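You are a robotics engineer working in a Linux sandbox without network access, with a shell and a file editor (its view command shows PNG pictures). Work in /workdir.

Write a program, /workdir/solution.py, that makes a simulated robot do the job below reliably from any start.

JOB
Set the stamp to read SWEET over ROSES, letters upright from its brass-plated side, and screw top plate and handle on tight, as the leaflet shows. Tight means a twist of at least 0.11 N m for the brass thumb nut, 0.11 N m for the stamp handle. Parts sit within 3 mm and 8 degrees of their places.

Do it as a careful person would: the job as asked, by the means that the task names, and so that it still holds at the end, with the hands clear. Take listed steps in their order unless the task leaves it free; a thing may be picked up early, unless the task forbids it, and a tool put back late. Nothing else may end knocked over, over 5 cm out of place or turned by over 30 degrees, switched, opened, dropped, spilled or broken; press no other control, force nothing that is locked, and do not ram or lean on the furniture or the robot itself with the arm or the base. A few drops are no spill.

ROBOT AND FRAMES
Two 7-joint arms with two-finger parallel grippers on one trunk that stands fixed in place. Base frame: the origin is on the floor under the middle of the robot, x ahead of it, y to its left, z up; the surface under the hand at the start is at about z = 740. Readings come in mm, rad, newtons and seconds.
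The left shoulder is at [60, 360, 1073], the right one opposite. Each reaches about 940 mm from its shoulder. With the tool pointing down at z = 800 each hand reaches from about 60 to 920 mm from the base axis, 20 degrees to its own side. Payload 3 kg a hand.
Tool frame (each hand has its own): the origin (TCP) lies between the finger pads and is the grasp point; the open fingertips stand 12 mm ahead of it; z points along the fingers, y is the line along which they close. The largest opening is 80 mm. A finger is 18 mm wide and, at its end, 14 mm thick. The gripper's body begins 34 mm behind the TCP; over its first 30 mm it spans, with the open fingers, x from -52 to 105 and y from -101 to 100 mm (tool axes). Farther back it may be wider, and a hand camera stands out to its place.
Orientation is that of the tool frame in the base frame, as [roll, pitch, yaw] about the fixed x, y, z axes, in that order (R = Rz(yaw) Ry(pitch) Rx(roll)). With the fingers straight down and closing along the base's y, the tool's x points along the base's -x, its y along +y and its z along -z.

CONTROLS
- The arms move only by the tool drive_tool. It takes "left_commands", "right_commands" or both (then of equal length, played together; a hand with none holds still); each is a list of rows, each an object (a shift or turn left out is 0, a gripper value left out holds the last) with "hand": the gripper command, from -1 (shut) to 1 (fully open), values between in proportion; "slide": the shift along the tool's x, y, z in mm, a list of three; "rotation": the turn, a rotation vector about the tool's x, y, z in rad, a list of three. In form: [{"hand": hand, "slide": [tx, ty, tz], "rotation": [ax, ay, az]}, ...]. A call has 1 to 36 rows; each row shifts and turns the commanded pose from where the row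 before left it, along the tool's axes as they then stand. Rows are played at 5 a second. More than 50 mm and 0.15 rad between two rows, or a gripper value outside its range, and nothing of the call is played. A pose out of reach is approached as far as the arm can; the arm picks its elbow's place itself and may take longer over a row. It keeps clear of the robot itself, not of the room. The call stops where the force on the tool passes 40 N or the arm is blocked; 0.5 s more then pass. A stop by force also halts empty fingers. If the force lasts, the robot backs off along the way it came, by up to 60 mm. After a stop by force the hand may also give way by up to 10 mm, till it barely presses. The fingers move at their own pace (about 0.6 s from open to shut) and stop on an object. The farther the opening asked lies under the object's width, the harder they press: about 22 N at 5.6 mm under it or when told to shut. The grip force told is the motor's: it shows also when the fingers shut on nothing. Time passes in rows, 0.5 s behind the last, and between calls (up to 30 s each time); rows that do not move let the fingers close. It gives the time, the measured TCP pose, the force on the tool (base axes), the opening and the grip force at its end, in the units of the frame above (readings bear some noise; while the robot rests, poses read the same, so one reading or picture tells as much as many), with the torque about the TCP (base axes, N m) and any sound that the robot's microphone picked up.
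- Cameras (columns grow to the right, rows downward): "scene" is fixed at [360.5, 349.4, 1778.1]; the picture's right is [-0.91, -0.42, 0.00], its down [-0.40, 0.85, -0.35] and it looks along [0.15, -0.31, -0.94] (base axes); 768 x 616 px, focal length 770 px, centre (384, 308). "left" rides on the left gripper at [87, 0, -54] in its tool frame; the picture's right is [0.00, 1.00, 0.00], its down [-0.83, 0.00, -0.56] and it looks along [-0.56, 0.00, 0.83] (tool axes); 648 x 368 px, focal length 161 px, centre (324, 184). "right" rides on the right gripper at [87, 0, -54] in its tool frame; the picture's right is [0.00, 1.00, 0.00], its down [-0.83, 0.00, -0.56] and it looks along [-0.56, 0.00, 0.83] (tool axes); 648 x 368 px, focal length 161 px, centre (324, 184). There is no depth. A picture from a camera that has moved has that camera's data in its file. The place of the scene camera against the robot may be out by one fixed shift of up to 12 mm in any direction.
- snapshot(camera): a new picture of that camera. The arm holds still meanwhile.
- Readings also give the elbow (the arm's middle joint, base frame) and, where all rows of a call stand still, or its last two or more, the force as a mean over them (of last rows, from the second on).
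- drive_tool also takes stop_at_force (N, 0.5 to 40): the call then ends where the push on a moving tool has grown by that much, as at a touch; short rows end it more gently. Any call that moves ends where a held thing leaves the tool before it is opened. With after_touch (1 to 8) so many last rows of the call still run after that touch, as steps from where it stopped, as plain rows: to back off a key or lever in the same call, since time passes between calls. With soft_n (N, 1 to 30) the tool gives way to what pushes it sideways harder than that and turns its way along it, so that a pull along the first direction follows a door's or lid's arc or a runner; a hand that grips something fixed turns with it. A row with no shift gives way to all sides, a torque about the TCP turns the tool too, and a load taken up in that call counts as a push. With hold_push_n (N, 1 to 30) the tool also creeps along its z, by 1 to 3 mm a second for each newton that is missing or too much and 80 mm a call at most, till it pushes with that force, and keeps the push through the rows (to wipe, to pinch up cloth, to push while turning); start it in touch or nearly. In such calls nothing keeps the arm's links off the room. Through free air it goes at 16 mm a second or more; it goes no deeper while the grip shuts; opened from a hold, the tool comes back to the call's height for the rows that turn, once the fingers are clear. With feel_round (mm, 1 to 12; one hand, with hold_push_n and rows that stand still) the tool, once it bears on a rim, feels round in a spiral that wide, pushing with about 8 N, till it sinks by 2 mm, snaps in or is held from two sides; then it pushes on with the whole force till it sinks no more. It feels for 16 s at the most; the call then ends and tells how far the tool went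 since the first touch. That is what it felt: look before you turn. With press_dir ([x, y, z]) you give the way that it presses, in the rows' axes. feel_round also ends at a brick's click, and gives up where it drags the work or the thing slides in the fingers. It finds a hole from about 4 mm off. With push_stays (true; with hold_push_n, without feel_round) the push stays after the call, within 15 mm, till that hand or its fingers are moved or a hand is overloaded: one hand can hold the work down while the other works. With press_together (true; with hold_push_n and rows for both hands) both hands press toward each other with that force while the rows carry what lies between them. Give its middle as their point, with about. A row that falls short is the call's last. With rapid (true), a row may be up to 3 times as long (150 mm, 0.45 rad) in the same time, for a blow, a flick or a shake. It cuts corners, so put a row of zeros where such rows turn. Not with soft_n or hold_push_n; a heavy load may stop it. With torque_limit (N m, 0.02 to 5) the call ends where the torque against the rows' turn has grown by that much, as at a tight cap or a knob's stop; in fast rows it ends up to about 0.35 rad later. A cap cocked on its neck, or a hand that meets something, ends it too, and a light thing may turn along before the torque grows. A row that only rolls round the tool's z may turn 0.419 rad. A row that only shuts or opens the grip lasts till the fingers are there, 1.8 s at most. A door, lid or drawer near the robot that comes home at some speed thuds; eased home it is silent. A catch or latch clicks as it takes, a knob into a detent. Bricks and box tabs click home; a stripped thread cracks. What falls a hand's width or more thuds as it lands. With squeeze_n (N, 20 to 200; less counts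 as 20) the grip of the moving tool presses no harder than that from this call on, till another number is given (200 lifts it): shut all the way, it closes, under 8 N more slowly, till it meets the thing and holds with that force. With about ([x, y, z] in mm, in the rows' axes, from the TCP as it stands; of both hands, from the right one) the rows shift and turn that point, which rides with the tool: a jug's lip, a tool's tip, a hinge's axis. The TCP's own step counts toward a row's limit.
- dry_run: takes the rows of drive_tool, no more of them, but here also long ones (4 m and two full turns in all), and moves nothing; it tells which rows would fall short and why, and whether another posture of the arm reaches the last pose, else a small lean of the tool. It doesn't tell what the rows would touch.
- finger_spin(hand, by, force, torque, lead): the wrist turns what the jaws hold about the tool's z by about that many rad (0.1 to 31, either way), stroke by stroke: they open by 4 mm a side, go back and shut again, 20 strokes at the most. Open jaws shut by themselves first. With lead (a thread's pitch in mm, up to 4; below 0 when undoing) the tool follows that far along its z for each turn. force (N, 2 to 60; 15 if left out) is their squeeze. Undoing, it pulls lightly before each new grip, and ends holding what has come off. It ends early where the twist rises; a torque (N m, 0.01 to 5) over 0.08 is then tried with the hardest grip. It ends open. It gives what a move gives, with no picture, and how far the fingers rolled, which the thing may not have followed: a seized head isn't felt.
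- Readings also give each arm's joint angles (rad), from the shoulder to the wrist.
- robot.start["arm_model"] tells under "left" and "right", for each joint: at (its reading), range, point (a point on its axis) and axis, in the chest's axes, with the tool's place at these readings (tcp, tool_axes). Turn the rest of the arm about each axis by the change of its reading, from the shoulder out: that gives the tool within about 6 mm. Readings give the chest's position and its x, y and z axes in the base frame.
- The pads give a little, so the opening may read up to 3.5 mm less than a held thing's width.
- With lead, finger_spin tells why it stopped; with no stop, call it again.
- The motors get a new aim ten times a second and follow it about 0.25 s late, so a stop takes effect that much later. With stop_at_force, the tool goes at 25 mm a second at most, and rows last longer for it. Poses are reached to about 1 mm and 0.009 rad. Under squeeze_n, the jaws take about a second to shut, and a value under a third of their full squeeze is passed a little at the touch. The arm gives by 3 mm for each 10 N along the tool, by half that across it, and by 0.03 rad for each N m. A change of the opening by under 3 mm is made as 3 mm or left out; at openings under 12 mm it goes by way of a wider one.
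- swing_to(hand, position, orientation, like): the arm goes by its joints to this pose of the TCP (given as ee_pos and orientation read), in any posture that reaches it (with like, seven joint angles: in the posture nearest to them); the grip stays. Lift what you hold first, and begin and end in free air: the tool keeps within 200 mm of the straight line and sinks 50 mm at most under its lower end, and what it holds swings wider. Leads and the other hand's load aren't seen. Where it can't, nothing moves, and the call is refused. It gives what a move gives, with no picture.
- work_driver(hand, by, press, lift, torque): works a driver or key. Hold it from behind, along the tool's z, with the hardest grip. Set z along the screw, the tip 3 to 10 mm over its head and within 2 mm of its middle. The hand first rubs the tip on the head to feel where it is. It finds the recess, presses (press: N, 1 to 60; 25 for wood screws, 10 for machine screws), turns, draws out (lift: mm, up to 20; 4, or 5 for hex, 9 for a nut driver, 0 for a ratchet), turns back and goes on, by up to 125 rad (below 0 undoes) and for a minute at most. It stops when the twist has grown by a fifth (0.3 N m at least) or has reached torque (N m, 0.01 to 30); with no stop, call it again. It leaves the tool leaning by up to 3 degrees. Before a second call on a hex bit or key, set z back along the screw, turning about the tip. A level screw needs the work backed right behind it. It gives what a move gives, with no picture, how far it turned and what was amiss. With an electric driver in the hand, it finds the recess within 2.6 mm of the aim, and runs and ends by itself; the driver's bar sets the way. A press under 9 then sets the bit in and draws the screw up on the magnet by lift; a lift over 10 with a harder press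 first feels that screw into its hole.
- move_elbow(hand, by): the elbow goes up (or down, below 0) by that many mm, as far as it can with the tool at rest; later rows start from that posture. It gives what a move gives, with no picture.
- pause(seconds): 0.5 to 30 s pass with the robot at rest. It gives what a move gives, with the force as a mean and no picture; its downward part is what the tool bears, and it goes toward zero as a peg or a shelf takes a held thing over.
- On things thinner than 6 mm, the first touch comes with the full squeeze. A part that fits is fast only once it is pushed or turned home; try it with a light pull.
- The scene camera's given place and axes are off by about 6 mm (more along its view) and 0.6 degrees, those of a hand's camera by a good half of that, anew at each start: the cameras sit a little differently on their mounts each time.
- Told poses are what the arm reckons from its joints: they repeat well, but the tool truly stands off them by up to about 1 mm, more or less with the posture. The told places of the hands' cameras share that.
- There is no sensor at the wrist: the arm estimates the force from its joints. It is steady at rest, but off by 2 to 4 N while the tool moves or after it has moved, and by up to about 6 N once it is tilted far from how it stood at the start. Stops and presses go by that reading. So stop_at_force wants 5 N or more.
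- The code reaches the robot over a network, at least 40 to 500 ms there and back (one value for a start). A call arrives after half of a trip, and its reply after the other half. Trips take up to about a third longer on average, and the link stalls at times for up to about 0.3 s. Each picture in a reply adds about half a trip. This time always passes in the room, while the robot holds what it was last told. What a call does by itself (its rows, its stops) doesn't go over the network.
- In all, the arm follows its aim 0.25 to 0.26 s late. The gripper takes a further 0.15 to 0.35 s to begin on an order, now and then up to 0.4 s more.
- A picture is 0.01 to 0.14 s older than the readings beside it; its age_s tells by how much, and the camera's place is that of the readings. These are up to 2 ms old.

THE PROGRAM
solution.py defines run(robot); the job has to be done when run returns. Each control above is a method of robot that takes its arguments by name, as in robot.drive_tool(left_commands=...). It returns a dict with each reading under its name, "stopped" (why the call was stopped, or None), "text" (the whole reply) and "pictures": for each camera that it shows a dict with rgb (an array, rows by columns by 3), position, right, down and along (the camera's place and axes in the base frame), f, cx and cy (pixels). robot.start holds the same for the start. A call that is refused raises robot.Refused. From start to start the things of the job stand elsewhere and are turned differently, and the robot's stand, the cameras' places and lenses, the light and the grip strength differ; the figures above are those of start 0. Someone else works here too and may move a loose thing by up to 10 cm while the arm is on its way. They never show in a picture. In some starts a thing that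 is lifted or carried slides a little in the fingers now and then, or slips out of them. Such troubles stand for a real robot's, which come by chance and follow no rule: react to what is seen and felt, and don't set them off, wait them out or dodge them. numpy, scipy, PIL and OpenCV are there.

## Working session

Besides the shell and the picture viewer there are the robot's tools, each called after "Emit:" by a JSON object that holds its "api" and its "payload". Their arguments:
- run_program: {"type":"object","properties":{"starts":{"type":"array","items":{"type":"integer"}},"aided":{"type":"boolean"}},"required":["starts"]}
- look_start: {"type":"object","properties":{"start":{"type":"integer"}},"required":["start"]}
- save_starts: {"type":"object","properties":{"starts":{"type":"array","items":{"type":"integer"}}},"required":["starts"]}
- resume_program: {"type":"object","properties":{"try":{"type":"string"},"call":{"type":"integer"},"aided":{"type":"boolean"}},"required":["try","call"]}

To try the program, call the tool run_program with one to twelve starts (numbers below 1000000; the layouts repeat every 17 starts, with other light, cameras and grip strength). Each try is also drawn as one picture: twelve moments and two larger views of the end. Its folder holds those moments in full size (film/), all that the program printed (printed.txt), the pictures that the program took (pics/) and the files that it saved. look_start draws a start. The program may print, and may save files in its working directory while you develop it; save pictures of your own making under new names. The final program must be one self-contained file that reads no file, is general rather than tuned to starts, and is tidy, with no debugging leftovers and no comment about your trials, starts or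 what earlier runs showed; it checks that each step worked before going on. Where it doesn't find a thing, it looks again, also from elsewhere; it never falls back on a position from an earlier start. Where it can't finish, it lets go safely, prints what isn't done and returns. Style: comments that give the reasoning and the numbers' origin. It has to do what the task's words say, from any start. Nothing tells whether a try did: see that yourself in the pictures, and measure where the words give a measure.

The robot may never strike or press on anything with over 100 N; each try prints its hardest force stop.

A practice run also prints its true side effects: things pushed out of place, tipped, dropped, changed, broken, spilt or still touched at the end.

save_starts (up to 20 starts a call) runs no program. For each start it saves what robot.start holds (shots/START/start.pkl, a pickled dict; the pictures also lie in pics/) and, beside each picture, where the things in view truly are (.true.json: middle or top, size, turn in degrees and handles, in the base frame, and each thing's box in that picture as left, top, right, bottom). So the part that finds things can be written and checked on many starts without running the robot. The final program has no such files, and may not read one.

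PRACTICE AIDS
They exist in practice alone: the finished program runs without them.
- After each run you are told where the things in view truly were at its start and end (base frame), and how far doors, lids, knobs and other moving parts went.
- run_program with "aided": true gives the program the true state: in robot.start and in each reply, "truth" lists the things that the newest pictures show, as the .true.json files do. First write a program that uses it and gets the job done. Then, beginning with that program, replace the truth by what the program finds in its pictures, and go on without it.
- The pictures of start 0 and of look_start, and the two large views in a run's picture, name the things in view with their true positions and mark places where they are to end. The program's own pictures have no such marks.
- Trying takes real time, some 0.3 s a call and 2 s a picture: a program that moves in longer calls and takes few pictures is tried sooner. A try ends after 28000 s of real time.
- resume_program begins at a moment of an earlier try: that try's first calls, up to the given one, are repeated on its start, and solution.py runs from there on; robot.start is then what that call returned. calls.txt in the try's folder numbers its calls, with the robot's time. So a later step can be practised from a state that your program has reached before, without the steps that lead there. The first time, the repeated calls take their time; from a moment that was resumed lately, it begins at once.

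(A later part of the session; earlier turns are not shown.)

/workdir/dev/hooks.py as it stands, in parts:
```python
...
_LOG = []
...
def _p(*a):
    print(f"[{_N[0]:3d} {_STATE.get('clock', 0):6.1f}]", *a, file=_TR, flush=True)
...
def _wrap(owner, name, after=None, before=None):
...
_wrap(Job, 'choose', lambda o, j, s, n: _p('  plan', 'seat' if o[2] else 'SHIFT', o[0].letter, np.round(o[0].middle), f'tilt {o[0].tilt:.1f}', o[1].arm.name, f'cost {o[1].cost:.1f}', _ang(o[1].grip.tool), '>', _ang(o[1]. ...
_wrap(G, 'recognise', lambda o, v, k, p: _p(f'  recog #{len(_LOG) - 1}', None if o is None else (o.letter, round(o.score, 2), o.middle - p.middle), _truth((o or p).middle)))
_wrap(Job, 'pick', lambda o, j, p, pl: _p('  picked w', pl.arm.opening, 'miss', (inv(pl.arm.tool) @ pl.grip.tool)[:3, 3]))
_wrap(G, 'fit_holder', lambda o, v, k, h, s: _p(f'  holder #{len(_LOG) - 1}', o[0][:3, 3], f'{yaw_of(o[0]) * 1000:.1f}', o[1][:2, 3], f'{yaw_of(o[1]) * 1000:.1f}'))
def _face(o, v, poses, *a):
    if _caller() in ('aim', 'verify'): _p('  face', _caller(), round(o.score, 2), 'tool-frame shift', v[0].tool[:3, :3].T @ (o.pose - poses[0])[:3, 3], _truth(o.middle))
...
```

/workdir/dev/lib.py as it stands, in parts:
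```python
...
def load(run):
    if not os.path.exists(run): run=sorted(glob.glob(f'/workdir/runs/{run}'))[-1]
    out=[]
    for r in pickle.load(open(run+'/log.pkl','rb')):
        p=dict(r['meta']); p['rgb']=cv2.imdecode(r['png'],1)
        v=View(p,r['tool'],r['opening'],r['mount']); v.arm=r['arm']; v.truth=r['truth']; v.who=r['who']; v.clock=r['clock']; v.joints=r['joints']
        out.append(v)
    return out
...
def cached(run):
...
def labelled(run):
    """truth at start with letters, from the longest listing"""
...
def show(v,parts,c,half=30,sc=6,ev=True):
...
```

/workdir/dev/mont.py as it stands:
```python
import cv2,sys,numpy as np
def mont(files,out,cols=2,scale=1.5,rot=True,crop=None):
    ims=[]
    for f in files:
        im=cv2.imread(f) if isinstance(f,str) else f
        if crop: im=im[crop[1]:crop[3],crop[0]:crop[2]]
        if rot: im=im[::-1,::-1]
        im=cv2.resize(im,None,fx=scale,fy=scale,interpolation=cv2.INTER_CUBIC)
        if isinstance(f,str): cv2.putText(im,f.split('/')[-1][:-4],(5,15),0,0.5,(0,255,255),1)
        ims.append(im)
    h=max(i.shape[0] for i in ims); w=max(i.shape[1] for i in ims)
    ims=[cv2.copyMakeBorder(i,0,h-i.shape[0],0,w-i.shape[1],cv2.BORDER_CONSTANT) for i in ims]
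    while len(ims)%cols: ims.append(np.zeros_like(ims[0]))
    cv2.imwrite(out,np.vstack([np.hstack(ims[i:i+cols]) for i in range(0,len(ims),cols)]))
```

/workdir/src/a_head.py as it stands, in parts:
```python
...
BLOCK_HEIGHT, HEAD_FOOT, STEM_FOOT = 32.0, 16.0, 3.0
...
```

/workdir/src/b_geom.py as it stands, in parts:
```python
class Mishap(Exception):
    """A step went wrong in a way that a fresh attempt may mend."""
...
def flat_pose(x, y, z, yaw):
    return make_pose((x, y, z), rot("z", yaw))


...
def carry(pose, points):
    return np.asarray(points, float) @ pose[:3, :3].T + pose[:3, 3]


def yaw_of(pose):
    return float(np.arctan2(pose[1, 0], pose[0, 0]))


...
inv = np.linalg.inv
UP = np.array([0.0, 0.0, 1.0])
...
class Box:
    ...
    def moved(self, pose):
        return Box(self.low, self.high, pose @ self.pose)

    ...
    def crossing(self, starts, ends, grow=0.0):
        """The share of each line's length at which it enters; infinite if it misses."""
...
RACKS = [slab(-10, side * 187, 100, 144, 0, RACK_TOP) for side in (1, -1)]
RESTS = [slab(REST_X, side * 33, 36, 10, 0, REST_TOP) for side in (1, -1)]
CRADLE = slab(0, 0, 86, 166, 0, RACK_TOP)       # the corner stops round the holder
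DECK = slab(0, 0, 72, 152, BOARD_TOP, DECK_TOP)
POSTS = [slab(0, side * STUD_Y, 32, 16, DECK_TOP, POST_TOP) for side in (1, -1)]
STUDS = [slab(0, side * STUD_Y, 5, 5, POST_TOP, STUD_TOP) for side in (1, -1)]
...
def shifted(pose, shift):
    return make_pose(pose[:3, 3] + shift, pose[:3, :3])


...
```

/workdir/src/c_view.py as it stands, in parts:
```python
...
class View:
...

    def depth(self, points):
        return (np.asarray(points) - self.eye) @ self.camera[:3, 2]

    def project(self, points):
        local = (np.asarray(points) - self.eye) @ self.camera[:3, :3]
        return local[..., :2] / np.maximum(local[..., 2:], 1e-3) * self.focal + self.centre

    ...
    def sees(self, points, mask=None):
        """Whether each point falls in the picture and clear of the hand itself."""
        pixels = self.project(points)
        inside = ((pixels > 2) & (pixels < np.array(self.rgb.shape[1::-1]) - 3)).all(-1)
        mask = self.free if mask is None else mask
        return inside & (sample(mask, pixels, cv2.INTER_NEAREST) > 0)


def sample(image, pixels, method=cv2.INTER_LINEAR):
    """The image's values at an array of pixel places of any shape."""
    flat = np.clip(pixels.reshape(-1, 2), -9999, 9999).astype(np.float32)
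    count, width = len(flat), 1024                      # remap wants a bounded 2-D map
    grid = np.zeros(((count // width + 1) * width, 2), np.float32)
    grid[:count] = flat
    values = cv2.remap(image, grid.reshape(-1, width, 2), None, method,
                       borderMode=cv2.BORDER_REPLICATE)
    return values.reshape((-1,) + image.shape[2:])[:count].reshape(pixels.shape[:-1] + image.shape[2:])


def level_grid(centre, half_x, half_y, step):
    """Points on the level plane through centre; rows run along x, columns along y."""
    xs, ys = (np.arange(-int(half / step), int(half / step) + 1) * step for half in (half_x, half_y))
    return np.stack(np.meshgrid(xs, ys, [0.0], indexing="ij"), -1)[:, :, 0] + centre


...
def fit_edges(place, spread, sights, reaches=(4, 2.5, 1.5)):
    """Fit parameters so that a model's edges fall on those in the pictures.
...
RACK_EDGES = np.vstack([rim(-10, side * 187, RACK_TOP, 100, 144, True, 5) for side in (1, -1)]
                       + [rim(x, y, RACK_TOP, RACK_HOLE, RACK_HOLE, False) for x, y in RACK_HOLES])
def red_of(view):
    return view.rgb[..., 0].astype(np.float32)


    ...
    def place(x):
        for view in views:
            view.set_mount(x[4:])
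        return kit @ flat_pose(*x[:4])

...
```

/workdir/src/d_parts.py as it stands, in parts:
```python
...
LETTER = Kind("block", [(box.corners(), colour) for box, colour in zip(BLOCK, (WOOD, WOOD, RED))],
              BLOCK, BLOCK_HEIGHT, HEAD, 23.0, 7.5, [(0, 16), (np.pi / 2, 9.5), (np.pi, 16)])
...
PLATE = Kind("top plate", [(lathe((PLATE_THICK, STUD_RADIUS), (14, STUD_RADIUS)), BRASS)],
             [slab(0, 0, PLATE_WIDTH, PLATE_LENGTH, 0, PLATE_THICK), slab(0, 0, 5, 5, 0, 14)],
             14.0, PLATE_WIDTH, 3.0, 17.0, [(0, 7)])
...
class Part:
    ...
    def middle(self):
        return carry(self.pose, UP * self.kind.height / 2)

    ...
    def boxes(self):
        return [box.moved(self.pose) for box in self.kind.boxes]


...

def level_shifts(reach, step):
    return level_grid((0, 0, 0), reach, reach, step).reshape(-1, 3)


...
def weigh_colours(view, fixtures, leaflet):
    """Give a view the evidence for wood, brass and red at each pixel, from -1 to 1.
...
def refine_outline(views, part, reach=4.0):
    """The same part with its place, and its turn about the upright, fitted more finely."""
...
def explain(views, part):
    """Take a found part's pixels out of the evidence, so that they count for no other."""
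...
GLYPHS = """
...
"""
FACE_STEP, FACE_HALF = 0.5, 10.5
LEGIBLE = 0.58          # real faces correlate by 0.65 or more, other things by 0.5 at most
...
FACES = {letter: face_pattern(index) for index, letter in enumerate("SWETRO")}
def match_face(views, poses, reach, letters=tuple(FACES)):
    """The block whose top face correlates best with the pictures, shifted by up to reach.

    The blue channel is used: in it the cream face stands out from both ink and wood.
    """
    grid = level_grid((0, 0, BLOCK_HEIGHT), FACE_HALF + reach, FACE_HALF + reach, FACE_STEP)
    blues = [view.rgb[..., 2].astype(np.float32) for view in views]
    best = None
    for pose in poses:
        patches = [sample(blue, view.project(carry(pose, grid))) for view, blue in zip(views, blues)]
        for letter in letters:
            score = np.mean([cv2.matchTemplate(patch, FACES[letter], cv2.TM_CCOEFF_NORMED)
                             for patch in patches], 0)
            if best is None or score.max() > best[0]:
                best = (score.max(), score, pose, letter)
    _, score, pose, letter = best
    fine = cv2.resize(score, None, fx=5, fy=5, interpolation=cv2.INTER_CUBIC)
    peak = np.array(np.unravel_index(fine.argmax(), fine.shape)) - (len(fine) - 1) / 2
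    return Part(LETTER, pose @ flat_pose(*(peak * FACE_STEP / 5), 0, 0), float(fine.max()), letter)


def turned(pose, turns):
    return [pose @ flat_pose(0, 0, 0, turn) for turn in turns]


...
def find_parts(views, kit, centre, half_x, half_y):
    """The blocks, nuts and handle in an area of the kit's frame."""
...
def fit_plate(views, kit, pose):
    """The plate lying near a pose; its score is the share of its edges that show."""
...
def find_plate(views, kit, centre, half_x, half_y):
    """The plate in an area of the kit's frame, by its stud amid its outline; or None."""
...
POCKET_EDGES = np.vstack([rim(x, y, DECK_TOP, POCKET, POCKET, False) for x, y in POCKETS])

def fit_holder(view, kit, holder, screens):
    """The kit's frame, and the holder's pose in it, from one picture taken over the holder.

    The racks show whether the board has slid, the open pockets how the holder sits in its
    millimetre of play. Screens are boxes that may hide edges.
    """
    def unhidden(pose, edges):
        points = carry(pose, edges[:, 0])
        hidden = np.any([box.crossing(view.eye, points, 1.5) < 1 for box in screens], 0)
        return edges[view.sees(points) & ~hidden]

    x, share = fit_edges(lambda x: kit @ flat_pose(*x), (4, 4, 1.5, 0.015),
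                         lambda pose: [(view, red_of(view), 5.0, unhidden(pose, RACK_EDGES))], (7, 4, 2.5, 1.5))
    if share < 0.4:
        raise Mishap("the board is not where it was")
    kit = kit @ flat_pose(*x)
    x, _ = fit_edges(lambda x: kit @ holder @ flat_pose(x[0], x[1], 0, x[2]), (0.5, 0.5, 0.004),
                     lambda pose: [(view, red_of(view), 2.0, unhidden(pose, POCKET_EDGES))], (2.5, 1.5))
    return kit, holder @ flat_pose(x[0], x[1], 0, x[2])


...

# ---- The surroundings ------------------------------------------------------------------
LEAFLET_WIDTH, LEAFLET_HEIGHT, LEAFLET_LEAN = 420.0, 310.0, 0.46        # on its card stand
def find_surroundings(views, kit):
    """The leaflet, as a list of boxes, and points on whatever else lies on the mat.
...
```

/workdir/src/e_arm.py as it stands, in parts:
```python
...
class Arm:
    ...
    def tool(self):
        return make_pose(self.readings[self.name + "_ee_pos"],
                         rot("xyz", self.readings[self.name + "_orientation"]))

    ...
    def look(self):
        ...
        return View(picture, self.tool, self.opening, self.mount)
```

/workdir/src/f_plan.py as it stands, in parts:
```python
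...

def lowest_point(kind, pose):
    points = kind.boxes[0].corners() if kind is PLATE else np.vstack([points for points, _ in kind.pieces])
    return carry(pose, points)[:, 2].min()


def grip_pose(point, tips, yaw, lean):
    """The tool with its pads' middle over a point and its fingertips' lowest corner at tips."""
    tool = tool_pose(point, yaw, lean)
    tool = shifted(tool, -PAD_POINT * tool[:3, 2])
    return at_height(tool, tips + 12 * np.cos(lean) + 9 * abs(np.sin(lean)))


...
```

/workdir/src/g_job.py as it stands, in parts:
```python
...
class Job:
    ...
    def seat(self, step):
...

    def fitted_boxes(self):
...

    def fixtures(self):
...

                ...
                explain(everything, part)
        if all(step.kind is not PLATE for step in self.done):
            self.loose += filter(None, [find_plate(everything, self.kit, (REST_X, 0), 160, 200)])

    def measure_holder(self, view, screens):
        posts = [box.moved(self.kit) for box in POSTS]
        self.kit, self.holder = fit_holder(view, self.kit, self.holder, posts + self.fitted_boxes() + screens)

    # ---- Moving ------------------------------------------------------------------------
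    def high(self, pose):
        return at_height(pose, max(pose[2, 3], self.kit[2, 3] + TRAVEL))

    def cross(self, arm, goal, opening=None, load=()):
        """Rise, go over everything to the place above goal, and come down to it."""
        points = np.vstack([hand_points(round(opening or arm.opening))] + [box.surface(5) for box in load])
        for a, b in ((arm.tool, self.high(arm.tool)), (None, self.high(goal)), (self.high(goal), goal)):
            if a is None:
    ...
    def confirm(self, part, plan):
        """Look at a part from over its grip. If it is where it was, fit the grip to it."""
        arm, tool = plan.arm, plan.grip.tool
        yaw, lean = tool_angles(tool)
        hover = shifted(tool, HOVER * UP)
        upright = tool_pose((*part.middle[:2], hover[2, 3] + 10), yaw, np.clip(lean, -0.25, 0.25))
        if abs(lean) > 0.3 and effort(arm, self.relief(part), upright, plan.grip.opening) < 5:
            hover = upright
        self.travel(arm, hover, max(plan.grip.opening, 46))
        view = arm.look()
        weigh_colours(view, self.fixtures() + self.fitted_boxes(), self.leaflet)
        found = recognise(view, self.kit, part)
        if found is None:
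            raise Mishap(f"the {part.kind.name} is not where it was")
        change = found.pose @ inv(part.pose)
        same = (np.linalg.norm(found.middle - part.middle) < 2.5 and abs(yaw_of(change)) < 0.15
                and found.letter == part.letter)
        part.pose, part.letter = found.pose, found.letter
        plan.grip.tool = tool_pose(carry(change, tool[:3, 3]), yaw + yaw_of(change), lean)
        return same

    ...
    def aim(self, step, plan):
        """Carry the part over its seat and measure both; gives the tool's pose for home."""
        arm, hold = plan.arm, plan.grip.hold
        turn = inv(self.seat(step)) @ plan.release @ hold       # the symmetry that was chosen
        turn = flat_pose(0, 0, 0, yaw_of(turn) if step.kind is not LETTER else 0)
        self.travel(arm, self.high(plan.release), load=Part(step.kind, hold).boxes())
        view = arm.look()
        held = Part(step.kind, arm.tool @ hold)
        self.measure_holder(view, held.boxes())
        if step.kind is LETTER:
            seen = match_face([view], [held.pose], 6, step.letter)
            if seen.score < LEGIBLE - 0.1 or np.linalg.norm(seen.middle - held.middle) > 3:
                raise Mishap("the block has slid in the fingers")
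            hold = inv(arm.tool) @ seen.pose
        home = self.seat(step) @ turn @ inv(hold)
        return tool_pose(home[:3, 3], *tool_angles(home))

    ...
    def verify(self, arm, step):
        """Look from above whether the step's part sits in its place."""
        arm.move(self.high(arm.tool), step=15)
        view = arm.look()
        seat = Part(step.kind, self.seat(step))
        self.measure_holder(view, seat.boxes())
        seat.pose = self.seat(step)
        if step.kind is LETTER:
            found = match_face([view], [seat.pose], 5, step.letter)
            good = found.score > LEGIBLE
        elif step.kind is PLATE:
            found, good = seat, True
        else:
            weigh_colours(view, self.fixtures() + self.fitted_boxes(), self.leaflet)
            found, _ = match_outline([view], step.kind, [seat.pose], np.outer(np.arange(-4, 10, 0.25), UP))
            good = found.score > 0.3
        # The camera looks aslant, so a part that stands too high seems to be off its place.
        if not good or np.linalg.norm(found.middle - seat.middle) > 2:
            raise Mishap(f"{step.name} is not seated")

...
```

View /workdir/viz/a.png

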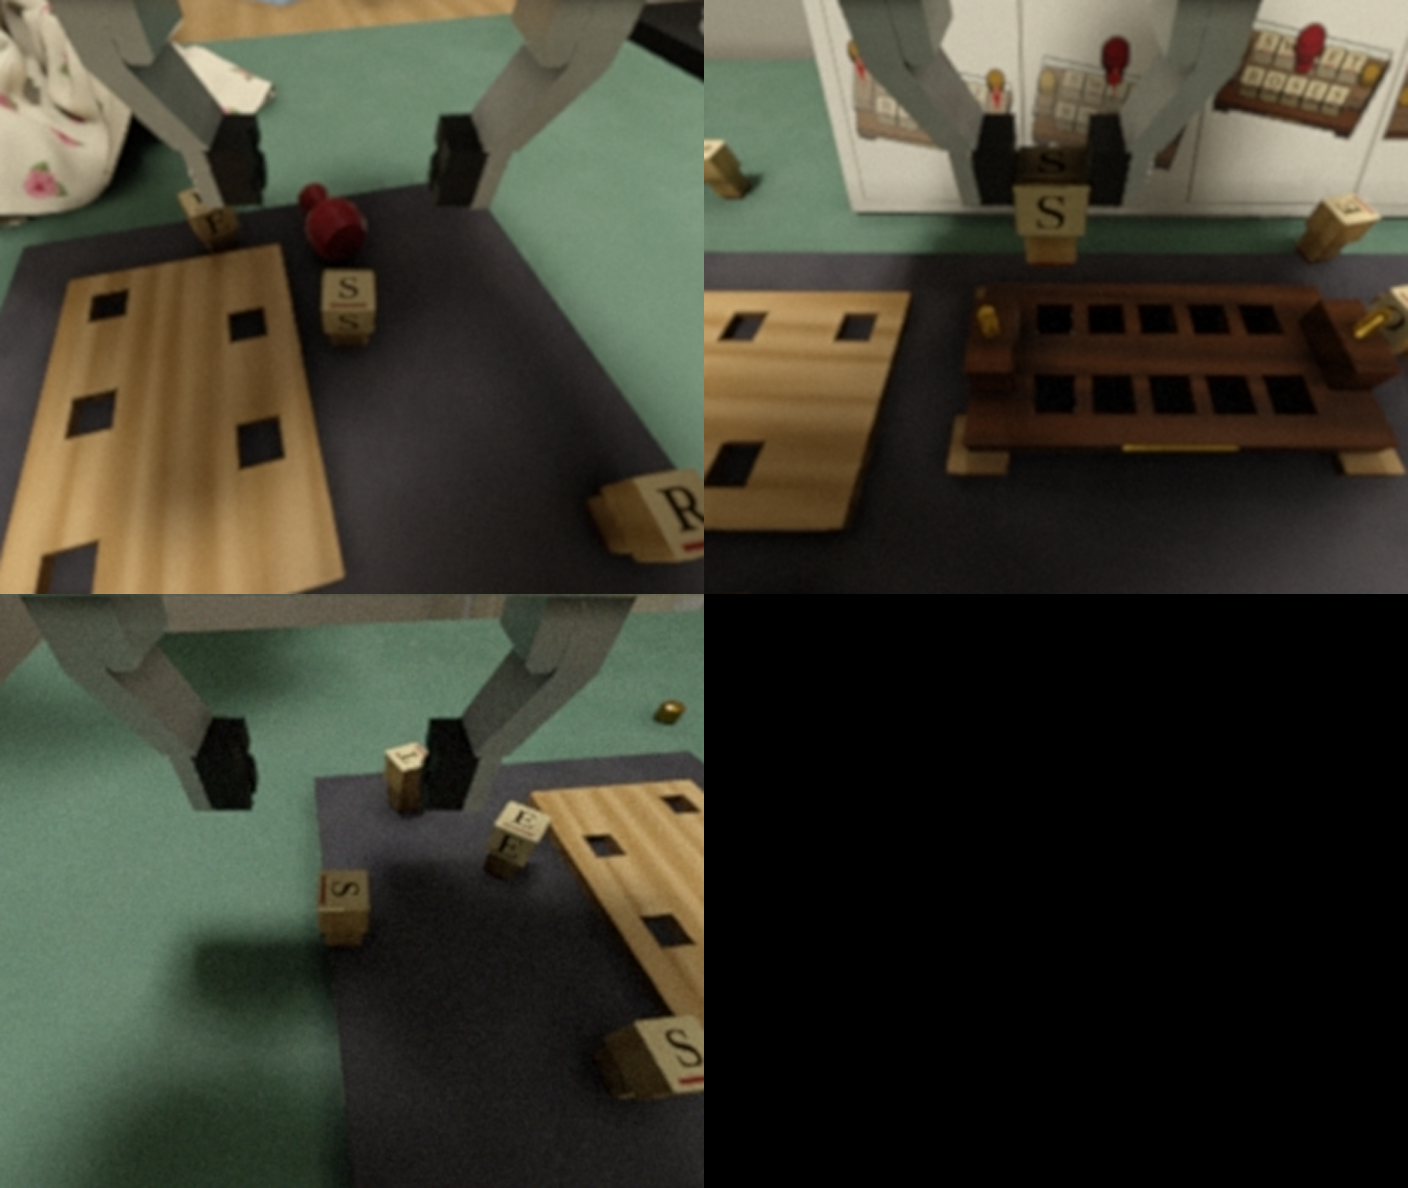

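```bash
cd /workdir && export OMP_NUM_THREADS=1 OPENBLAS_NUM_THREADS=1; cat > dev/t6.py <<'E'
exec(open('dev/lib.py').read())
def mf(view,poses,reach,m,ch,letters=tuple(FACES)):
    grid = level_grid((0, 0, BLOCK_HEIGHT), FACE_HALF -m/2+ reach, FACE_HALF-m/2 + reach, FACE_STEP)
    im=view.rgb.astype(np.float32)@np.float32(ch); res={}
    if LOG: im=np.log(im+6)
    for pose in poses:
        p=sample(im,view.project(carry(pose,grid)))
        for l in letters:
            F=FACES[l][m:-m,m:-m] if m else FACES[l]
            res[l]=max(res.get(l,0),cv2.matchTemplate(p,F,cv2.TM_CCOEFF_NORMED).max())
    return res
LOG=0
VAR=[(0,(0,0,1)),(4,(0,0,1)),(4,(0,.5,.5)),(3,(0,.5,.5)),(4,(.2,.5,.3))]
def one(run):
    o,T=cached(run); L=labelled(run); out=[]
    for a,(k,S,C) in o.items():
        for v in C:
            tip=carry(v.tool,(0,0,55))
            c,l=min(L,key=lambda x:np.linalg.norm(x[0]-tip))
            t=min([t for t in v.truth if 'centre' in t],key=lambda t:np.linalg.norm(np.array(t['centre'])-tip))
            if t['name']!='letter block' or t['tilt']>2 or np.linalg.norm(np.array(t['centre'])-c)>2 or np.linalg.norm((c-tip)[:2])>5: continue
            row=[]
            for m,ch in VAR:
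                P=turned(flat_pose(c[0],c[1],c[2]-16+k[2,3]-740,np.radians(t['yaw'])),np.radians(np.arange(0,360,15)))
                r=mf(v,P,8,m,ch); f=mf(v,[shifted(p,v.tool[:3,:3]@(0,22,0)) for p in P],8,m,ch)
                row.append((r[l],max(s for x,s in r.items() if x!=l),max(f.values())))
            out.append(row)
    return out
if __name__=='__main__':
    from multiprocessing import Pool
    cv2.setNumThreads(1)
    runs=[os.path.basename(f)[6:-4] for f in sorted(glob.glob('dev/cache_*'))]
    R=np.array(sum(Pool(2).map(one,runs,1),[]))
    print(R.shape)
    for i,v in enumerate(VAR): print(v,'true',np.percentile(R[:,i,0],[0,2,10,50]),'margin',np.percentile(R[:,i,0]-R[:,i,1],[0,2,50]),'false',np.percentile(R[:,i,2],[50,90,98,100]))
    B=load('014_start4')[22]
    for m,ch in VAR: print(mf(B,turned(flat_pose(493,119,748,np.radians(-96)),np.radians(np.arange(0,360,15))),8,m,ch))
    B=load('014_start1')[23]
    for m,ch in VAR: print(mf(B,[flat_pose(*B.tool[:2,3],B.tool[2,3]-36.5,-np.pi/2)],4,m,ch))
E
python3 dev/t6.py 2>&1 | sed 's/np.float32//g'
```

```text
(148, 5, 3)
(0, (0, 0, 1)) true [0.32 0.48 0.66 0.85] margin [-0.03  0.05  0.15] false [0.32 0.38 0.42 0.5 ]
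(4, (0, 0, 1)) true [0.5  0.63 0.78 0.88] margin [0.01 0.07 0.21] false [0.46 0.55 0.59 0.65]
(4, (0, 0.5, 0.5)) true [0.52 0.63 0.79 0.9 ] margin [0.02 0.08 0.22] false [0.46 0.56 0.58 0.63]
(3, (0, 0.5, 0.5)) true [0.48 0.62 0.76 0.89] margin [0.02 0.08 0.21] false [0.43 0.52 0.58 0.59]
(4, (0.2, 0.5, 0.3)) true [0.51 0.64 0.79 0.9 ] margin [0.02 0.08 0.22] false [0.46 0.56 0.58 0.63]
{'S': (0.5352504), 'W': (0.344462), 'E': (0.42614478), 'T': (0.4338395), 'R': (0.39914703), 'O': (0.30485237)}
{'S': (0.92933387), 'W': (0.4976157), 'E': (0.6951988), 'T': (0.5743025), 'R': (0.6903296), 'O': (0.46824366)}
{'S': (0.9404644), 'W': (0.49468085), 'E': (0.69497085), 'T': (0.59427565), 'R': (0.68679863), 'O': (0.4760356)}
{'S': (0.919457), 'W': (0.50337696), 'E': (0.6851082), 'T': (0.5822155), 'R': (0.67754036), 'O': (0.4643806)}
{'S': (0.9385126), 'W': (0.5106178), 'E': (0.69504833), 'T': (0.6003246), 'R': (0.6843727), 'O': (0.47365996)}
{'S': (0.108165614), 'W': (0.15010725), 'E': (0.08994997), 'T': (0.0542652), 'R': (0.12257351), 'O': (0.12884669)}
{'S': (0.41661566), 'W': (0.37956458), 'E': (0.3349343), 'T': (0.2830753), 'R': (0.36227715), 'O': (0.34353498)}
{'S': (0.38924977), 'W': (0.32410687), 'E': (0.289455), 'T': (0.22184652), 'R': (0.33541435), 'O': (0.2731917)}
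{'S': (0.30562454), 'W': (0.28779998), 'E': (0.24651244), 'T': (0.19298562), 'R': (0.28970557), 'O': (0.25122803)}
{'S': (0.36713362), 'W': (0.29114446), 'E': (0.26982456), 'T': (0.18610221), 'R': (0.31655568), 'O': (0.23787968)}
```

```bash
cd /workdir && export OMP_NUM_THREADS=1 OPENBLAS_NUM_THREADS=1; python3 - <<'E'
s=open('dev/t6.py').read()
s=s.replace('''        for l in letters:
            F=FACES[l][m:-m,m:-m] if m else FACES[l]''','''        if K: p=bh(p,K)
        for l in letters:
            F=FACES[l] if not K else bh(FACES[l],K)
            F=F[m:-m,m:-m] if m else F''').replace("letters=tuple(FACES)):","letters=tuple(FACES)):\n    K=ch[3]; ch=ch[:3]")
s=s.replace("LOG=0","LOG=0\ndef bh(p,K): return p/np.maximum(cv2.morphologyEx(cv2.GaussianBlur(p,(0,0),1),cv2.MORPH_CLOSE,np.ones((K,K),np.uint8)),1e-3 if p.max()<2 else 8)")
s=s.replace("VAR=[(0,(0,0,1)),(4,(0,0,1)),(4,(0,.5,.5)),(3,(0,.5,.5)),(4,(.2,.5,.3))]","VAR=[(3,(0,.5,.5,9)),(3,(0,.5,.5,13)),(0,(0,.5,.5,9)),(2,(0,.5,.5,11))]")
open('dev/t6.py','w').write(s)
E
python3 dev/t6.py 2>&1 | sed 's/np.float32//g'
```

```text
(148, 4, 3)
(3, (0, 0.5, 0.5, 9)) true [0.72 0.84 0.87 0.91] margin [0.07 0.09 0.19] false [0.47 0.57 0.61 0.65]
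(3, (0, 0.5, 0.5, 13)) true [0.72 0.84 0.86 0.91] margin [0.07 0.09 0.18] false [0.47 0.58 0.61 0.66]
(0, (0, 0.5, 0.5, 9)) true [0.57 0.61 0.69 0.76] margin [0.05 0.07 0.15] false [0.36 0.43 0.45 0.51]
(2, (0, 0.5, 0.5, 11)) true [0.66 0.78 0.82 0.86] margin [0.05 0.08 0.18] false [0.44 0.54 0.58 0.62]
{'S': (0.92167145), 'W': (0.49120763), 'E': (0.65263486), 'T': (0.57186675), 'R': (0.65405095), 'O': (0.4648418)}
{'S': (0.9115533), 'W': (0.53476644), 'E': (0.64998853), 'T': (0.5774889), 'R': (0.6591884), 'O': (0.47810254)}
{'S': (0.6238461), 'W': (0.34920043), 'E': (0.46413893), 'T': (0.3777982), 'R': (0.49701715), 'O': (0.29882267)}
{'S': (0.8378224), 'W': (0.49640733), 'E': (0.6112413), 'T': (0.53062385), 'R': (0.63230294), 'O': (0.44803026)}
{'S': (0.80473614), 'W': (0.362298), 'E': (0.5386596), 'T': (0.39599022), 'R': (0.5810581), 'O': (0.3401525)}
{'S': (0.7815536), 'W': (0.37368938), 'E': (0.533472), 'T': (0.3621604), 'R': (0.5796172), 'O': (0.32186896)}
{'S': (0.51008594), 'W': (0.23781846), 'E': (0.35120627), 'T': (0.23225406), 'R': (0.41161168), 'O': (0.18933333)}
{'S': (0.71872693), 'W': (0.35210112), 'E': (0.48717985), 'T': (0.3454384), 'R': (0.5341696), 'O': (0.3094069)}
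```

```bash
cd /workdir && export OMP_NUM_THREADS=1 OPENBLAS_NUM_THREADS=1; cp src/d_parts.py dev/d_parts_v1.py.bak; python3 - <<'E'
s=open('src/d_parts.py').read()
a=s.index('FACE_STEP, FACE_HALF'); b=s.index('    _, score, pose, letter = best')
s=s[:a]+'''FACE_STEP, FACE_HALF = 0.5, 9.0
LEGIBLE = 0.68          # real faces correlate by 0.72 or more, other things by 0.65 at most


def face_pattern(index):
    """A top face's brightness on the grid of level_grid."""
    ink = np.array([[" .+#".index(c) / 3 for c in row.split("|")[index]]
                    for row in GLYPHS.strip("\\n").split("\\n")])
    x, y, _ = np.moveaxis(level_grid((0, 0, 0), FACE_HALF, FACE_HALF, FACE_STEP), -1, 0)
    face = 1 - 0.9 * ndimage.map_coordinates(ink, [6 - y, x + 7], order=1, mode="grid-constant")
    face[(np.abs(x) < 6.8) & (np.abs(y + 7.1) < 0.7)] = 0.25        # the red underline
    return ndimage.gaussian_filter(face, 1.0).astype(np.float32)


FACES = {letter: face_pattern(index) for index, letter in enumerate("SWETRO")}


def evenly_lit(patch):
    """Divide by the brightness between the strokes: the hand's shadow often lies on a face."""
    paper = cv2.morphologyEx(cv2.GaussianBlur(patch, (0, 0), 1), cv2.MORPH_CLOSE, np.ones((9, 9), np.uint8))
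    return patch / np.maximum(paper, 8)


def match_face(views, poses, reach, letters=tuple(FACES)):
    """The block whose top face correlates best with the pictures, shifted by up to reach.

    The red channel is left out, as the underline doesn't show in it.
    """
    grid = level_grid((0, 0, BLOCK_HEIGHT), FACE_HALF + reach, FACE_HALF + reach, FACE_STEP)
    images = [view.rgb[..., 1:].mean(2, np.float32) for view in views]
    best = None
    for pose in poses:
        patches = [evenly_lit(sample(image, view.project(carry(pose, grid)))) for view, image in zip(views, images)]
        for letter in letters:
            score = np.mean([cv2.matchTemplate(patch, FACES[letter], cv2.TM_CCOEFF_NORMED)
                             for patch in patches], 0)
            if best is None or score.max() > best[0]:
                best = (score.max(), score, pose, letter)
'''+s[b:]
open('src/d_parts.py','w').write(s)
E
cat > dev/t2.py <<'E'
exec(open('dev/lib.py').read())
_rb=read_block; SC=[]
def read_block(*a):
    b=_rb(*a); SC.append(b); return b
def one(run):
    o,T=cached(run); L=labelled(run); found=[]; VV=o['left'][1]+o['right'][1]; del SC[:]; t0=time.time()
    lf,cl=find_surroundings(VV,o['left'][0])
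    for a,(k,S,C) in o.items():
        fx=[b.moved(k) for b in RACKS+RESTS+[CRADLE,DECK]+POSTS+STUDS]
        for v in S: weigh_colours(v,fx,lf)
    for a,(k,S,C) in o.items():
        for p in find_parts(S,k,(-50,(1 if a=='left' else -1)*215),300,215): found.append(p); explain(VV,p)
    pl=find_plate(VV,k,(-125,0),160,200)
    bad=[]; real=[]; false=[0]
    for p in found:
        t=min([t for t in T if 'centre' in t],key=lambda t:np.linalg.norm(t['centre']-p.middle)); e=np.linalg.norm(t['centre']-p.middle)
        l=min(L,key=lambda x:np.linalg.norm(x[0]-p.middle))[1]
        if e>4.5 or (p.letter and p.letter!=l) or (t['name']=='letter block' and t['tilt']<5 and not p.letter): bad.append((p.kind.name,p.letter,l,round(e,1),round(p.score,2),np.round(p.middle)))
    for b in SC:
        t=min([t for t in T if 'centre' in t],key=lambda t:np.linalg.norm(t['centre']-b.middle))
        (real if t['name']=='letter block' and t['tilt']<5 and np.linalg.norm(t['centre']-b.middle)<4 else false).append(b.score)
    print(run,len(found),'plate',pl and round(pl.score,2),'real',np.sort(real)[:3],'false',np.round(max(false),2),bad,f'{time.time()-t0:.0f}s',flush=True)
if __name__=='__main__':
    from multiprocessing import Pool
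    cv2.setNumThreads(1)
    Pool(2).map(one,sys.argv[1:] or [os.path.basename(f)[6:-4] for f in sorted(glob.glob('dev/cache_*'))],1)
E
python3 dev/t2.py
```

```text
011_start36 13 plate 0.7 real [0.72 0.82 0.87] false 0.31 [] 9s
011_start34 13 plate 0.69 real [0.8  0.84 0.84] false 0.44 [] 9s
011_start39 13 plate 0.74 real [0.61 0.83 0.85] false 0.26 [('block', None, 'T', np.float64(4.0), np.float32(0.73), array([881., 240., 756.]))] 9s
011_start40 13 plate 0.62 real [0.85 0.87 0.87] false 0.54 [] 10s
011_start43 13 plate 0.76 real [0.7  0.71 0.83] false 0.47 [] 9s
011_start44 13 plate 0.67 real [0.76 0.83 0.86] false 0.34 [] 9s
012_start37 13 plate 0.68 real [0.58 0.69 0.89] false 0.35 [('block', None, 'S', np.float64(0.5), np.float32(0.61), array([ 870., -163.,  756.]))] 10s
012_start38 13 plate 0.71 real [0.75 0.81 0.87] false 0.31 [] 8s
012_start41 13 plate 0.75 real [0.73 0.78 0.78] false 0.6 [] 9s
012_start42 13 plate 0.65 real [0.8  0.83 0.84] false 0.48 [] 9s
012_start46 13 plate 0.61 real [0.85 0.86 0.86] false 0.42 [] 9s
012_start45 13 plate 0.68 real [0.86 0.88 0.88] false 0.48 [] 10s
012_start47 13 plate 0.6 real [0.75 0.86 0.86] false 0.39 [] 9s
012_start48 13 plate 0.73 real [0.65 0.68 0.74] false 0.49 [('block', None, 'S', np.float64(1.0), np.float32(0.78), array([ 791., -283.,  756.]))] 10s
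012_start49 13 plate 0.72 real [0.83 0.87 0.88] false 0 [] 8s
012_start50 13 plate 0.75 real [0.7  0.72 0.74] false 0.42 [] 8s
```

```bash
cd /workdir && export OMP_NUM_THREADS=1 OPENBLAS_NUM_THREADS=1; cat > dev/sub.py <<'E'
def sub(f,a,b):
    s=open(f).read(); assert s.count(a)==1,(f,a,s.count(a)); open(f,'w').write(s.replace(a,b))
def cut(f,a,b,new):
    s=open(f).read(); assert s.count(a)==1,(f,a,s.count(a)); i=s.index(a); j=s.index(b,i+len(a)) if b else len(s); open(f,'w').write(s[:i]+new+s[j:])
A,B,C,D,E,F,G=('src/a_head.py','src/b_geom.py','src/c_view.py','src/d_parts.py','src/e_arm.py','src/f_plan.py','src/g_job.py'); H='dev/hooks.py'
E
python3 - <<'EOF'
exec(open('dev/sub.py').read())
sub(C,'''    def depth(self, points):''','''    def lift(self, height):
        """Correct the height at which the picture was taken."""
        self.camera, self.tool = shifted(self.camera, height * UP), shifted(self.tool, height * UP)
        self.eye = self.camera[:3, 3]

    def depth(self, points):''')
cut(D,'def fit_holder(','# ---- The surroundings','''def unhidden(view, pose, edges, screens):
    points = carry(pose, edges[:, 0])
    hidden = np.any([box.crossing(view.eye, points, 1.5) < 1 for box in screens], 0)
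    return edges[view.sees(points) & ~hidden]


def sight_kit(view, kit, screens):
    """The kit's frame from the racks in one picture, or None if they don't show.

    The camera looks aslant, so a millimetre of error in its told height would shift all
    that it sees by as much. That height is put right here.
    """
    x, share = fit_edges(lambda x: kit @ flat_pose(*x), (4, 4, 1.5, 0.015),
                         lambda pose: [(view, red_of(view), 5.0, unhidden(view, pose, RACK_EDGES, screens))],
                         (7, 4, 2.5, 1.5))
    if share < 0.4:
        return None
    view.lift(-x[2])
    return kit @ flat_pose(x[0], x[1], 0, x[3])


def sight_holder(view, guess, screens):
    """The holder's frame from its open pockets: it has a millimetre of play on the board."""
    x, _ = fit_edges(lambda x: guess @ flat_pose(x[0], x[1], 0, x[2]), (0.5, 0.5, 0.004),
                     lambda pose: [(view, red_of(view), 2.0, unhidden(view, pose, POCKET_EDGES, screens))],
                     (2.5, 1.5))
    return guess @ flat_pose(x[0], x[1], 0, x[2])


def recognise(view, kit, part):
    """The part as one close picture shows it, or None if it is no longer near its place."""
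    if part.kind is PLATE:
        plate = fit_plate([view], kit, part.pose)
        return plate if plate.score > 0.6 else None
    if part.kind is LETTER:
        foot = flat_pose(*part.middle[:2], lowest_point(LETTER, part.pose), 0)
        block = read_block([view], foot, 8, np.radians(np.arange(0, 360, 15)))
        if block.score > LEGIBLE or part.tilt < 0.1:
            return block if block.score > LEGIBLE else None
    found, _ = refine_outline([view], part, 8)
    return found if found.score > 0.4 else None


''')
s=open(F).read(); i=s.index('def lowest_point'); j=s.index('def grip_pose'); lp=s[i:j]; open(F,'w').write(s[:i]+s[j:])
sub(D,'def level_shifts(',lp+'def level_shifts(')
cut(G,'    def measure_holder(','    # ---- Moving','''    def screens(self):
        return [box.moved(self.kit) for box in [DECK] + POSTS] + self.fitted_boxes()

    def measure_holder(self, view, part):
        """Bring the kit's and the holder's frames up to date; the part hides some edges."""
        screens = self.screens() + part.boxes()
        kit = sight_kit(view, self.kit, screens)
        if kit is None:
            raise Mishap("the board is not where it was")
        self.kit, self.holder = kit, inv(kit) @ sight_holder(view, kit @ self.holder, screens[1:])

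''')
sub(G,'''        view = arm.look()
        weigh_colours(view, self.fixtures() + self.fitted_boxes(), self.leaflet)
        found = recognise''','''        view = arm.look()
        sight_kit(view, self.kit, self.screens())
        weigh_colours(view, self.fixtures() + self.fitted_boxes(), self.leaflet)
        found = recognise''')
sub(G,'''        held = Part(step.kind, arm.tool @ hold)
        self.measure_holder(view, held.boxes())
        if step.kind is LETTER:
            seen = match_face([view], [held.pose], 6, step.letter)
            if seen.score < LEGIBLE - 0.1 or np.linalg.norm(seen.middle - held.middle) > 3:
                raise Mishap("the block has slid in the fingers")
            hold = inv(arm.tool) @ seen.pose
''','''        self.measure_holder(view, Part(step.kind, view.tool @ hold))
        held = Part(step.kind, view.tool @ hold)
        if step.kind is LETTER:
            seen = match_face([view], [held.pose], 6, step.letter)
''')
sub(G,"self.measure_holder(view, seat.boxes())","self.measure_holder(view, seat)")
sub(G,'''        same = (np.linalg.norm(found.middle - part.middle) < 2.5 and abs(yaw_of(change)) < 0.15
''','''        same = (np.linalg.norm(found.middle - part.middle) < 2.5 and np.abs(change - np.eye(4))[:3, :3].max() < 0.15
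''')
cut(H,"_wrap(G, 'fit_holder'","def _face","""_wrap(Job, 'measure_holder', lambda o, j, v, p: _p(f'  holder #{len(_LOG) - 1}', j.kit[:2, 3], f'{yaw_of(j.kit) * 1000:.1f}', j.holder[:2, 3], f'{yaw_of(j.holder) * 1000:.1f}', f'dz {v.tool[2, 3] - _LOG[-1]["tool"][2, 3]:.2f}'))
""")
sub(H,"o.middle - p.middle), _truth","o.middle - p.middle), f'dz {v.tool[2, 3] - _LOG[-1][\"tool\"][2, 3]:.2f}', _truth")
EOF
dev/build.sh dev/hooks.py
```

```text
1687 solution.py
```

Emit:
{"api": "run_program", "payload": {"starts": [1,4,7], "aided": true}}

```text
start 1: the program ran to its end; ended at 539 s after 387 calls; force stops 0; side effects: none; picture: runs/015_start1/film.png
truly, at the start (base frame, mm): letter block middle [589.0, -111.0, 765.0], turned 165.0 degrees; letter block middle [822.0, 387.0, 756.0], turned -21.0 degrees; letter block middle [745.0, -9.0, 765.0], turned 14.0 degrees; letter block middle [583.0, 215.0, 765.0], turned -16.0 degrees; letter block middle [494.0, 282.0, 765.0], turned 78.0 degrees; letter block middle [521.0, -17.0, 765.0], turned 174.0 degrees; letter block middle [687.0, -13.0, 765.0], turned -170.0 degrees; letter block middle [810.0, 350.0, 756.0], turned 180.0 degrees; letter block middle [641.0, -181.0, 765.0], turned -159.0 degrees; letter block middle [639.0, 450.0, 756.0], turned -105.0 degrees; clear top plate middle [547.0, 90.0, 764.0], turned -90.0 degrees; brass thumb nut middle [690.0, 462.0, 747.0], turned 30.0 degrees; brass thumb nut middle [439.0, 200.0, 747.0], turned -4.0 degrees; stamp handle middle [584.0, -173.0, 763.0], turned -166.0 degrees; stamp project board middle [617.0, 90.0, 748.0], turned -90.0 degrees; stamp holder middle [672.0, 90.0, 773.0], turned -90.0 degrees
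truly, at the end (base frame, mm): letter block middle [690.0, 135.0, 767.0], turned -90.0 degrees; letter block middle [690.0, 113.0, 767.0], turned -89.0 degrees; letter block middle [656.0, 69.0, 767.0], turned -90.0 degrees; letter block middle [690.0, 91.0, 767.0], turned -90.0 degrees; letter block middle [690.0, 47.0, 767.0], turned -91.0 degrees; letter block middle [656.0, 135.0, 767.0], turned -90.0 degrees; letter block middle [656.0, 113.0, 767.0], turned -90.0 degrees; letter block middle [810.0, 350.0, 756.0], turned 180.0 degrees; letter block middle [690.0, 69.0, 767.0], turned -90.0 degrees; letter block middle [655.0, 91.0, 767.0], turned -89.0 degrees; clear top plate middle [547.0, 90.0, 764.0], turned -90.0 degrees; brass thumb nut middle [690.0, 462.0, 747.0], turned 30.0 degrees; brass thumb nut middle [439.0, 200.0, 747.0], turned -4.0 degrees; stamp handle middle [584.0, -173.0, 763.0], turned -166.0 degrees; floral cloth middle [744.0, -425.0, 766.0], its own corners [[787.0, -470.0, 740.0], [697.0, -564.0, 758.0], [612.0, -345.0, 740.0], [759.0, -243.0, 740.0]], 29% lying open
At letter 4 of ROSES: letter 4 of ROSES is not seated.
At letter 4 of ROSES: its part was not found.
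At letter 4 of ROSES: its part was not found.
Not done: letter 4 of ROSES, letter 5 of ROSES, the top plate, the left thumb nut, the right thumb nut, the handle.

start 4: the program ran to its end; ended at 985 s after 462 calls; force stops 0; side effects: none; picture: runs/015_start4/film.png
truly, at the start (base frame, mm): letter block middle [516.0, -241.0, 765.0], turned 89.0 degrees; letter block middle [834.0, 207.0, 756.0], turned -112.0 degrees; letter block middle [684.0, -346.0, 765.0], turned 79.0 degrees; letter block middle [577.0, 149.0, 765.0], turned -42.0 degrees; letter block middle [538.0, 204.0, 765.0], turned 108.0 degrees; letter block middle [396.0, -240.0, 756.0], turned -62.0 degrees; letter block middle [720.0, -170.0, 765.0], turned -143.0 degrees; letter block middle [494.0, 120.0, 765.0], turned -96.0 degrees; letter block middle [499.0, -169.0, 765.0], turned -77.0 degrees; letter block middle [584.0, 50.0, 765.0], turned 0.0 degrees; clear top plate middle [547.0, -60.0, 764.0], turned -90.0 degrees; brass thumb nut middle [771.0, 295.0, 747.0], turned 13.0 degrees; brass thumb nut middle [734.0, 85.0, 756.0], turned 24.0 degrees; stamp handle middle [736.0, -338.0, 763.0], turned -78.0 degrees; stamp holder middle [672.0, -60.0, 773.0], turned -90.0 degrees; stamp project board middle [617.0, -60.0, 748.0], turned -90.0 degrees
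truly, at the end (base frame, mm): letter block middle [655.0, -105.0, 767.0], turned -91.0 degrees; letter block middle [690.0, -39.0, 767.0], turned -91.0 degrees; letter block middle [655.0, -83.0, 767.0], turned -90.0 degrees; letter block middle [689.0, -61.0, 767.0], turned -91.0 degrees; letter block middle [689.0, -105.0, 767.0], turned -90.0 degrees; letter block middle [656.0, -16.0, 767.0], turned -90.0 degrees; letter block middle [656.0, -38.0, 767.0], turned -90.0 degrees; letter block middle [690.0, -17.0, 767.0], turned -90.0 degrees; letter block middle [689.0, -83.0, 767.0], turned -90.0 degrees; letter block middle [656.0, -60.0, 767.0], turned -90.0 degrees; clear top plate middle [672.0, -60.0, 790.0], turned -91.0 degrees; brass thumb nut middle [673.0, 7.0, 796.0], turned -1.0 degrees; brass thumb nut middle [672.0, -127.0, 797.0], turned 92.0 degrees; stamp handle middle [736.0, -338.0, 763.0], turned -78.0 degrees; floral cloth middle [744.0, -575.0, 766.0], its own corners [[787.0, -620.0, 740.0], [697.0, -714.0, 758.0], [612.0, -495.0, 740.0], [759.0, -393.0, 740.0]], 29% lying open
At the top plate: the board is not where it was.
At the right thumb nut: the right thumb nut is not seated.
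At the right thumb nut: its part was not found.
Not done: the right thumb nut, the handle.

start 7: the program ran to its end; ended at 1051 s after 478 calls; force stops 0; side effects: none; picture: runs/015_start7/film.png
truly, at the start (base frame, mm): letter block middle [785.0, -294.0, 765.0], turned 148.0 degrees; letter block middle [790.0, 283.0, 765.0], turned -169.0 degrees; letter block middle [562.0, -148.0, 765.0], turned 131.0 degrees; letter block middle [544.0, 49.0, 765.0], turned -173.0 degrees; letter block middle [598.0, 272.0, 765.0], turned 81.0 degrees; letter block middle [778.0, -208.0, 765.0], turned -115.0 degrees; letter block middle [486.0, -125.0, 756.0], turned -26.0 degrees; letter block middle [789.0, -106.0, 765.0], turned -31.0 degrees; letter block middle [707.0, -305.0, 765.0], turned -17.0 degrees; letter block middle [640.0, 225.0, 765.0], turned 68.0 degrees; clear top plate middle [597.0, -10.0, 764.0], turned -90.0 degrees; brass thumb nut middle [579.0, 214.0, 756.0], turned -122.0 degrees; brass thumb nut middle [687.0, 319.0, 747.0], turned 84.0 degrees; stamp handle middle [504.0, -231.0, 753.0], turned -125.0 degrees; stamp holder middle [722.0, -10.0, 773.0], turned -90.0 degrees; stamp project board middle [667.0, -10.0, 748.0], turned -90.0 degrees
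truly, at the end (base frame, mm): letter block middle [717.0, -8.0, 767.0], turned -91.0 degrees; letter block middle [751.0, 13.0, 767.0], turned -90.0 degrees; letter block middle [751.0, -30.0, 767.0], turned -90.0 degrees; letter block middle [751.0, -9.0, 767.0], turned -91.0 degrees; letter block middle [751.0, -52.0, 767.0], turned -90.0 degrees; letter block middle [718.0, 35.0, 767.0], turned -90.0 degrees; letter block middle [718.0, 14.0, 767.0], turned -90.0 degrees; letter block middle [717.0, -52.0, 767.0], turned -90.0 degrees; letter block middle [717.0, -30.0, 767.0], turned -90.0 degrees; letter block middle [752.0, 35.0, 767.0], turned -90.0 degrees; clear top plate middle [735.0, -9.0, 790.0], turned -90.0 degrees; brass thumb nut middle [734.0, -75.0, 796.0], turned -164.0 degrees; brass thumb nut middle [734.0, 59.0, 796.0], turned 101.0 degrees; stamp handle middle [504.0, -231.0, 753.0], turned -125.0 degrees
At the top plate: the top plate is not where it was.
At the right thumb nut: the right thumb nut is not seated.
At the right thumb nut: its part was not found.
Not done: the right thumb nut, the handle.
```

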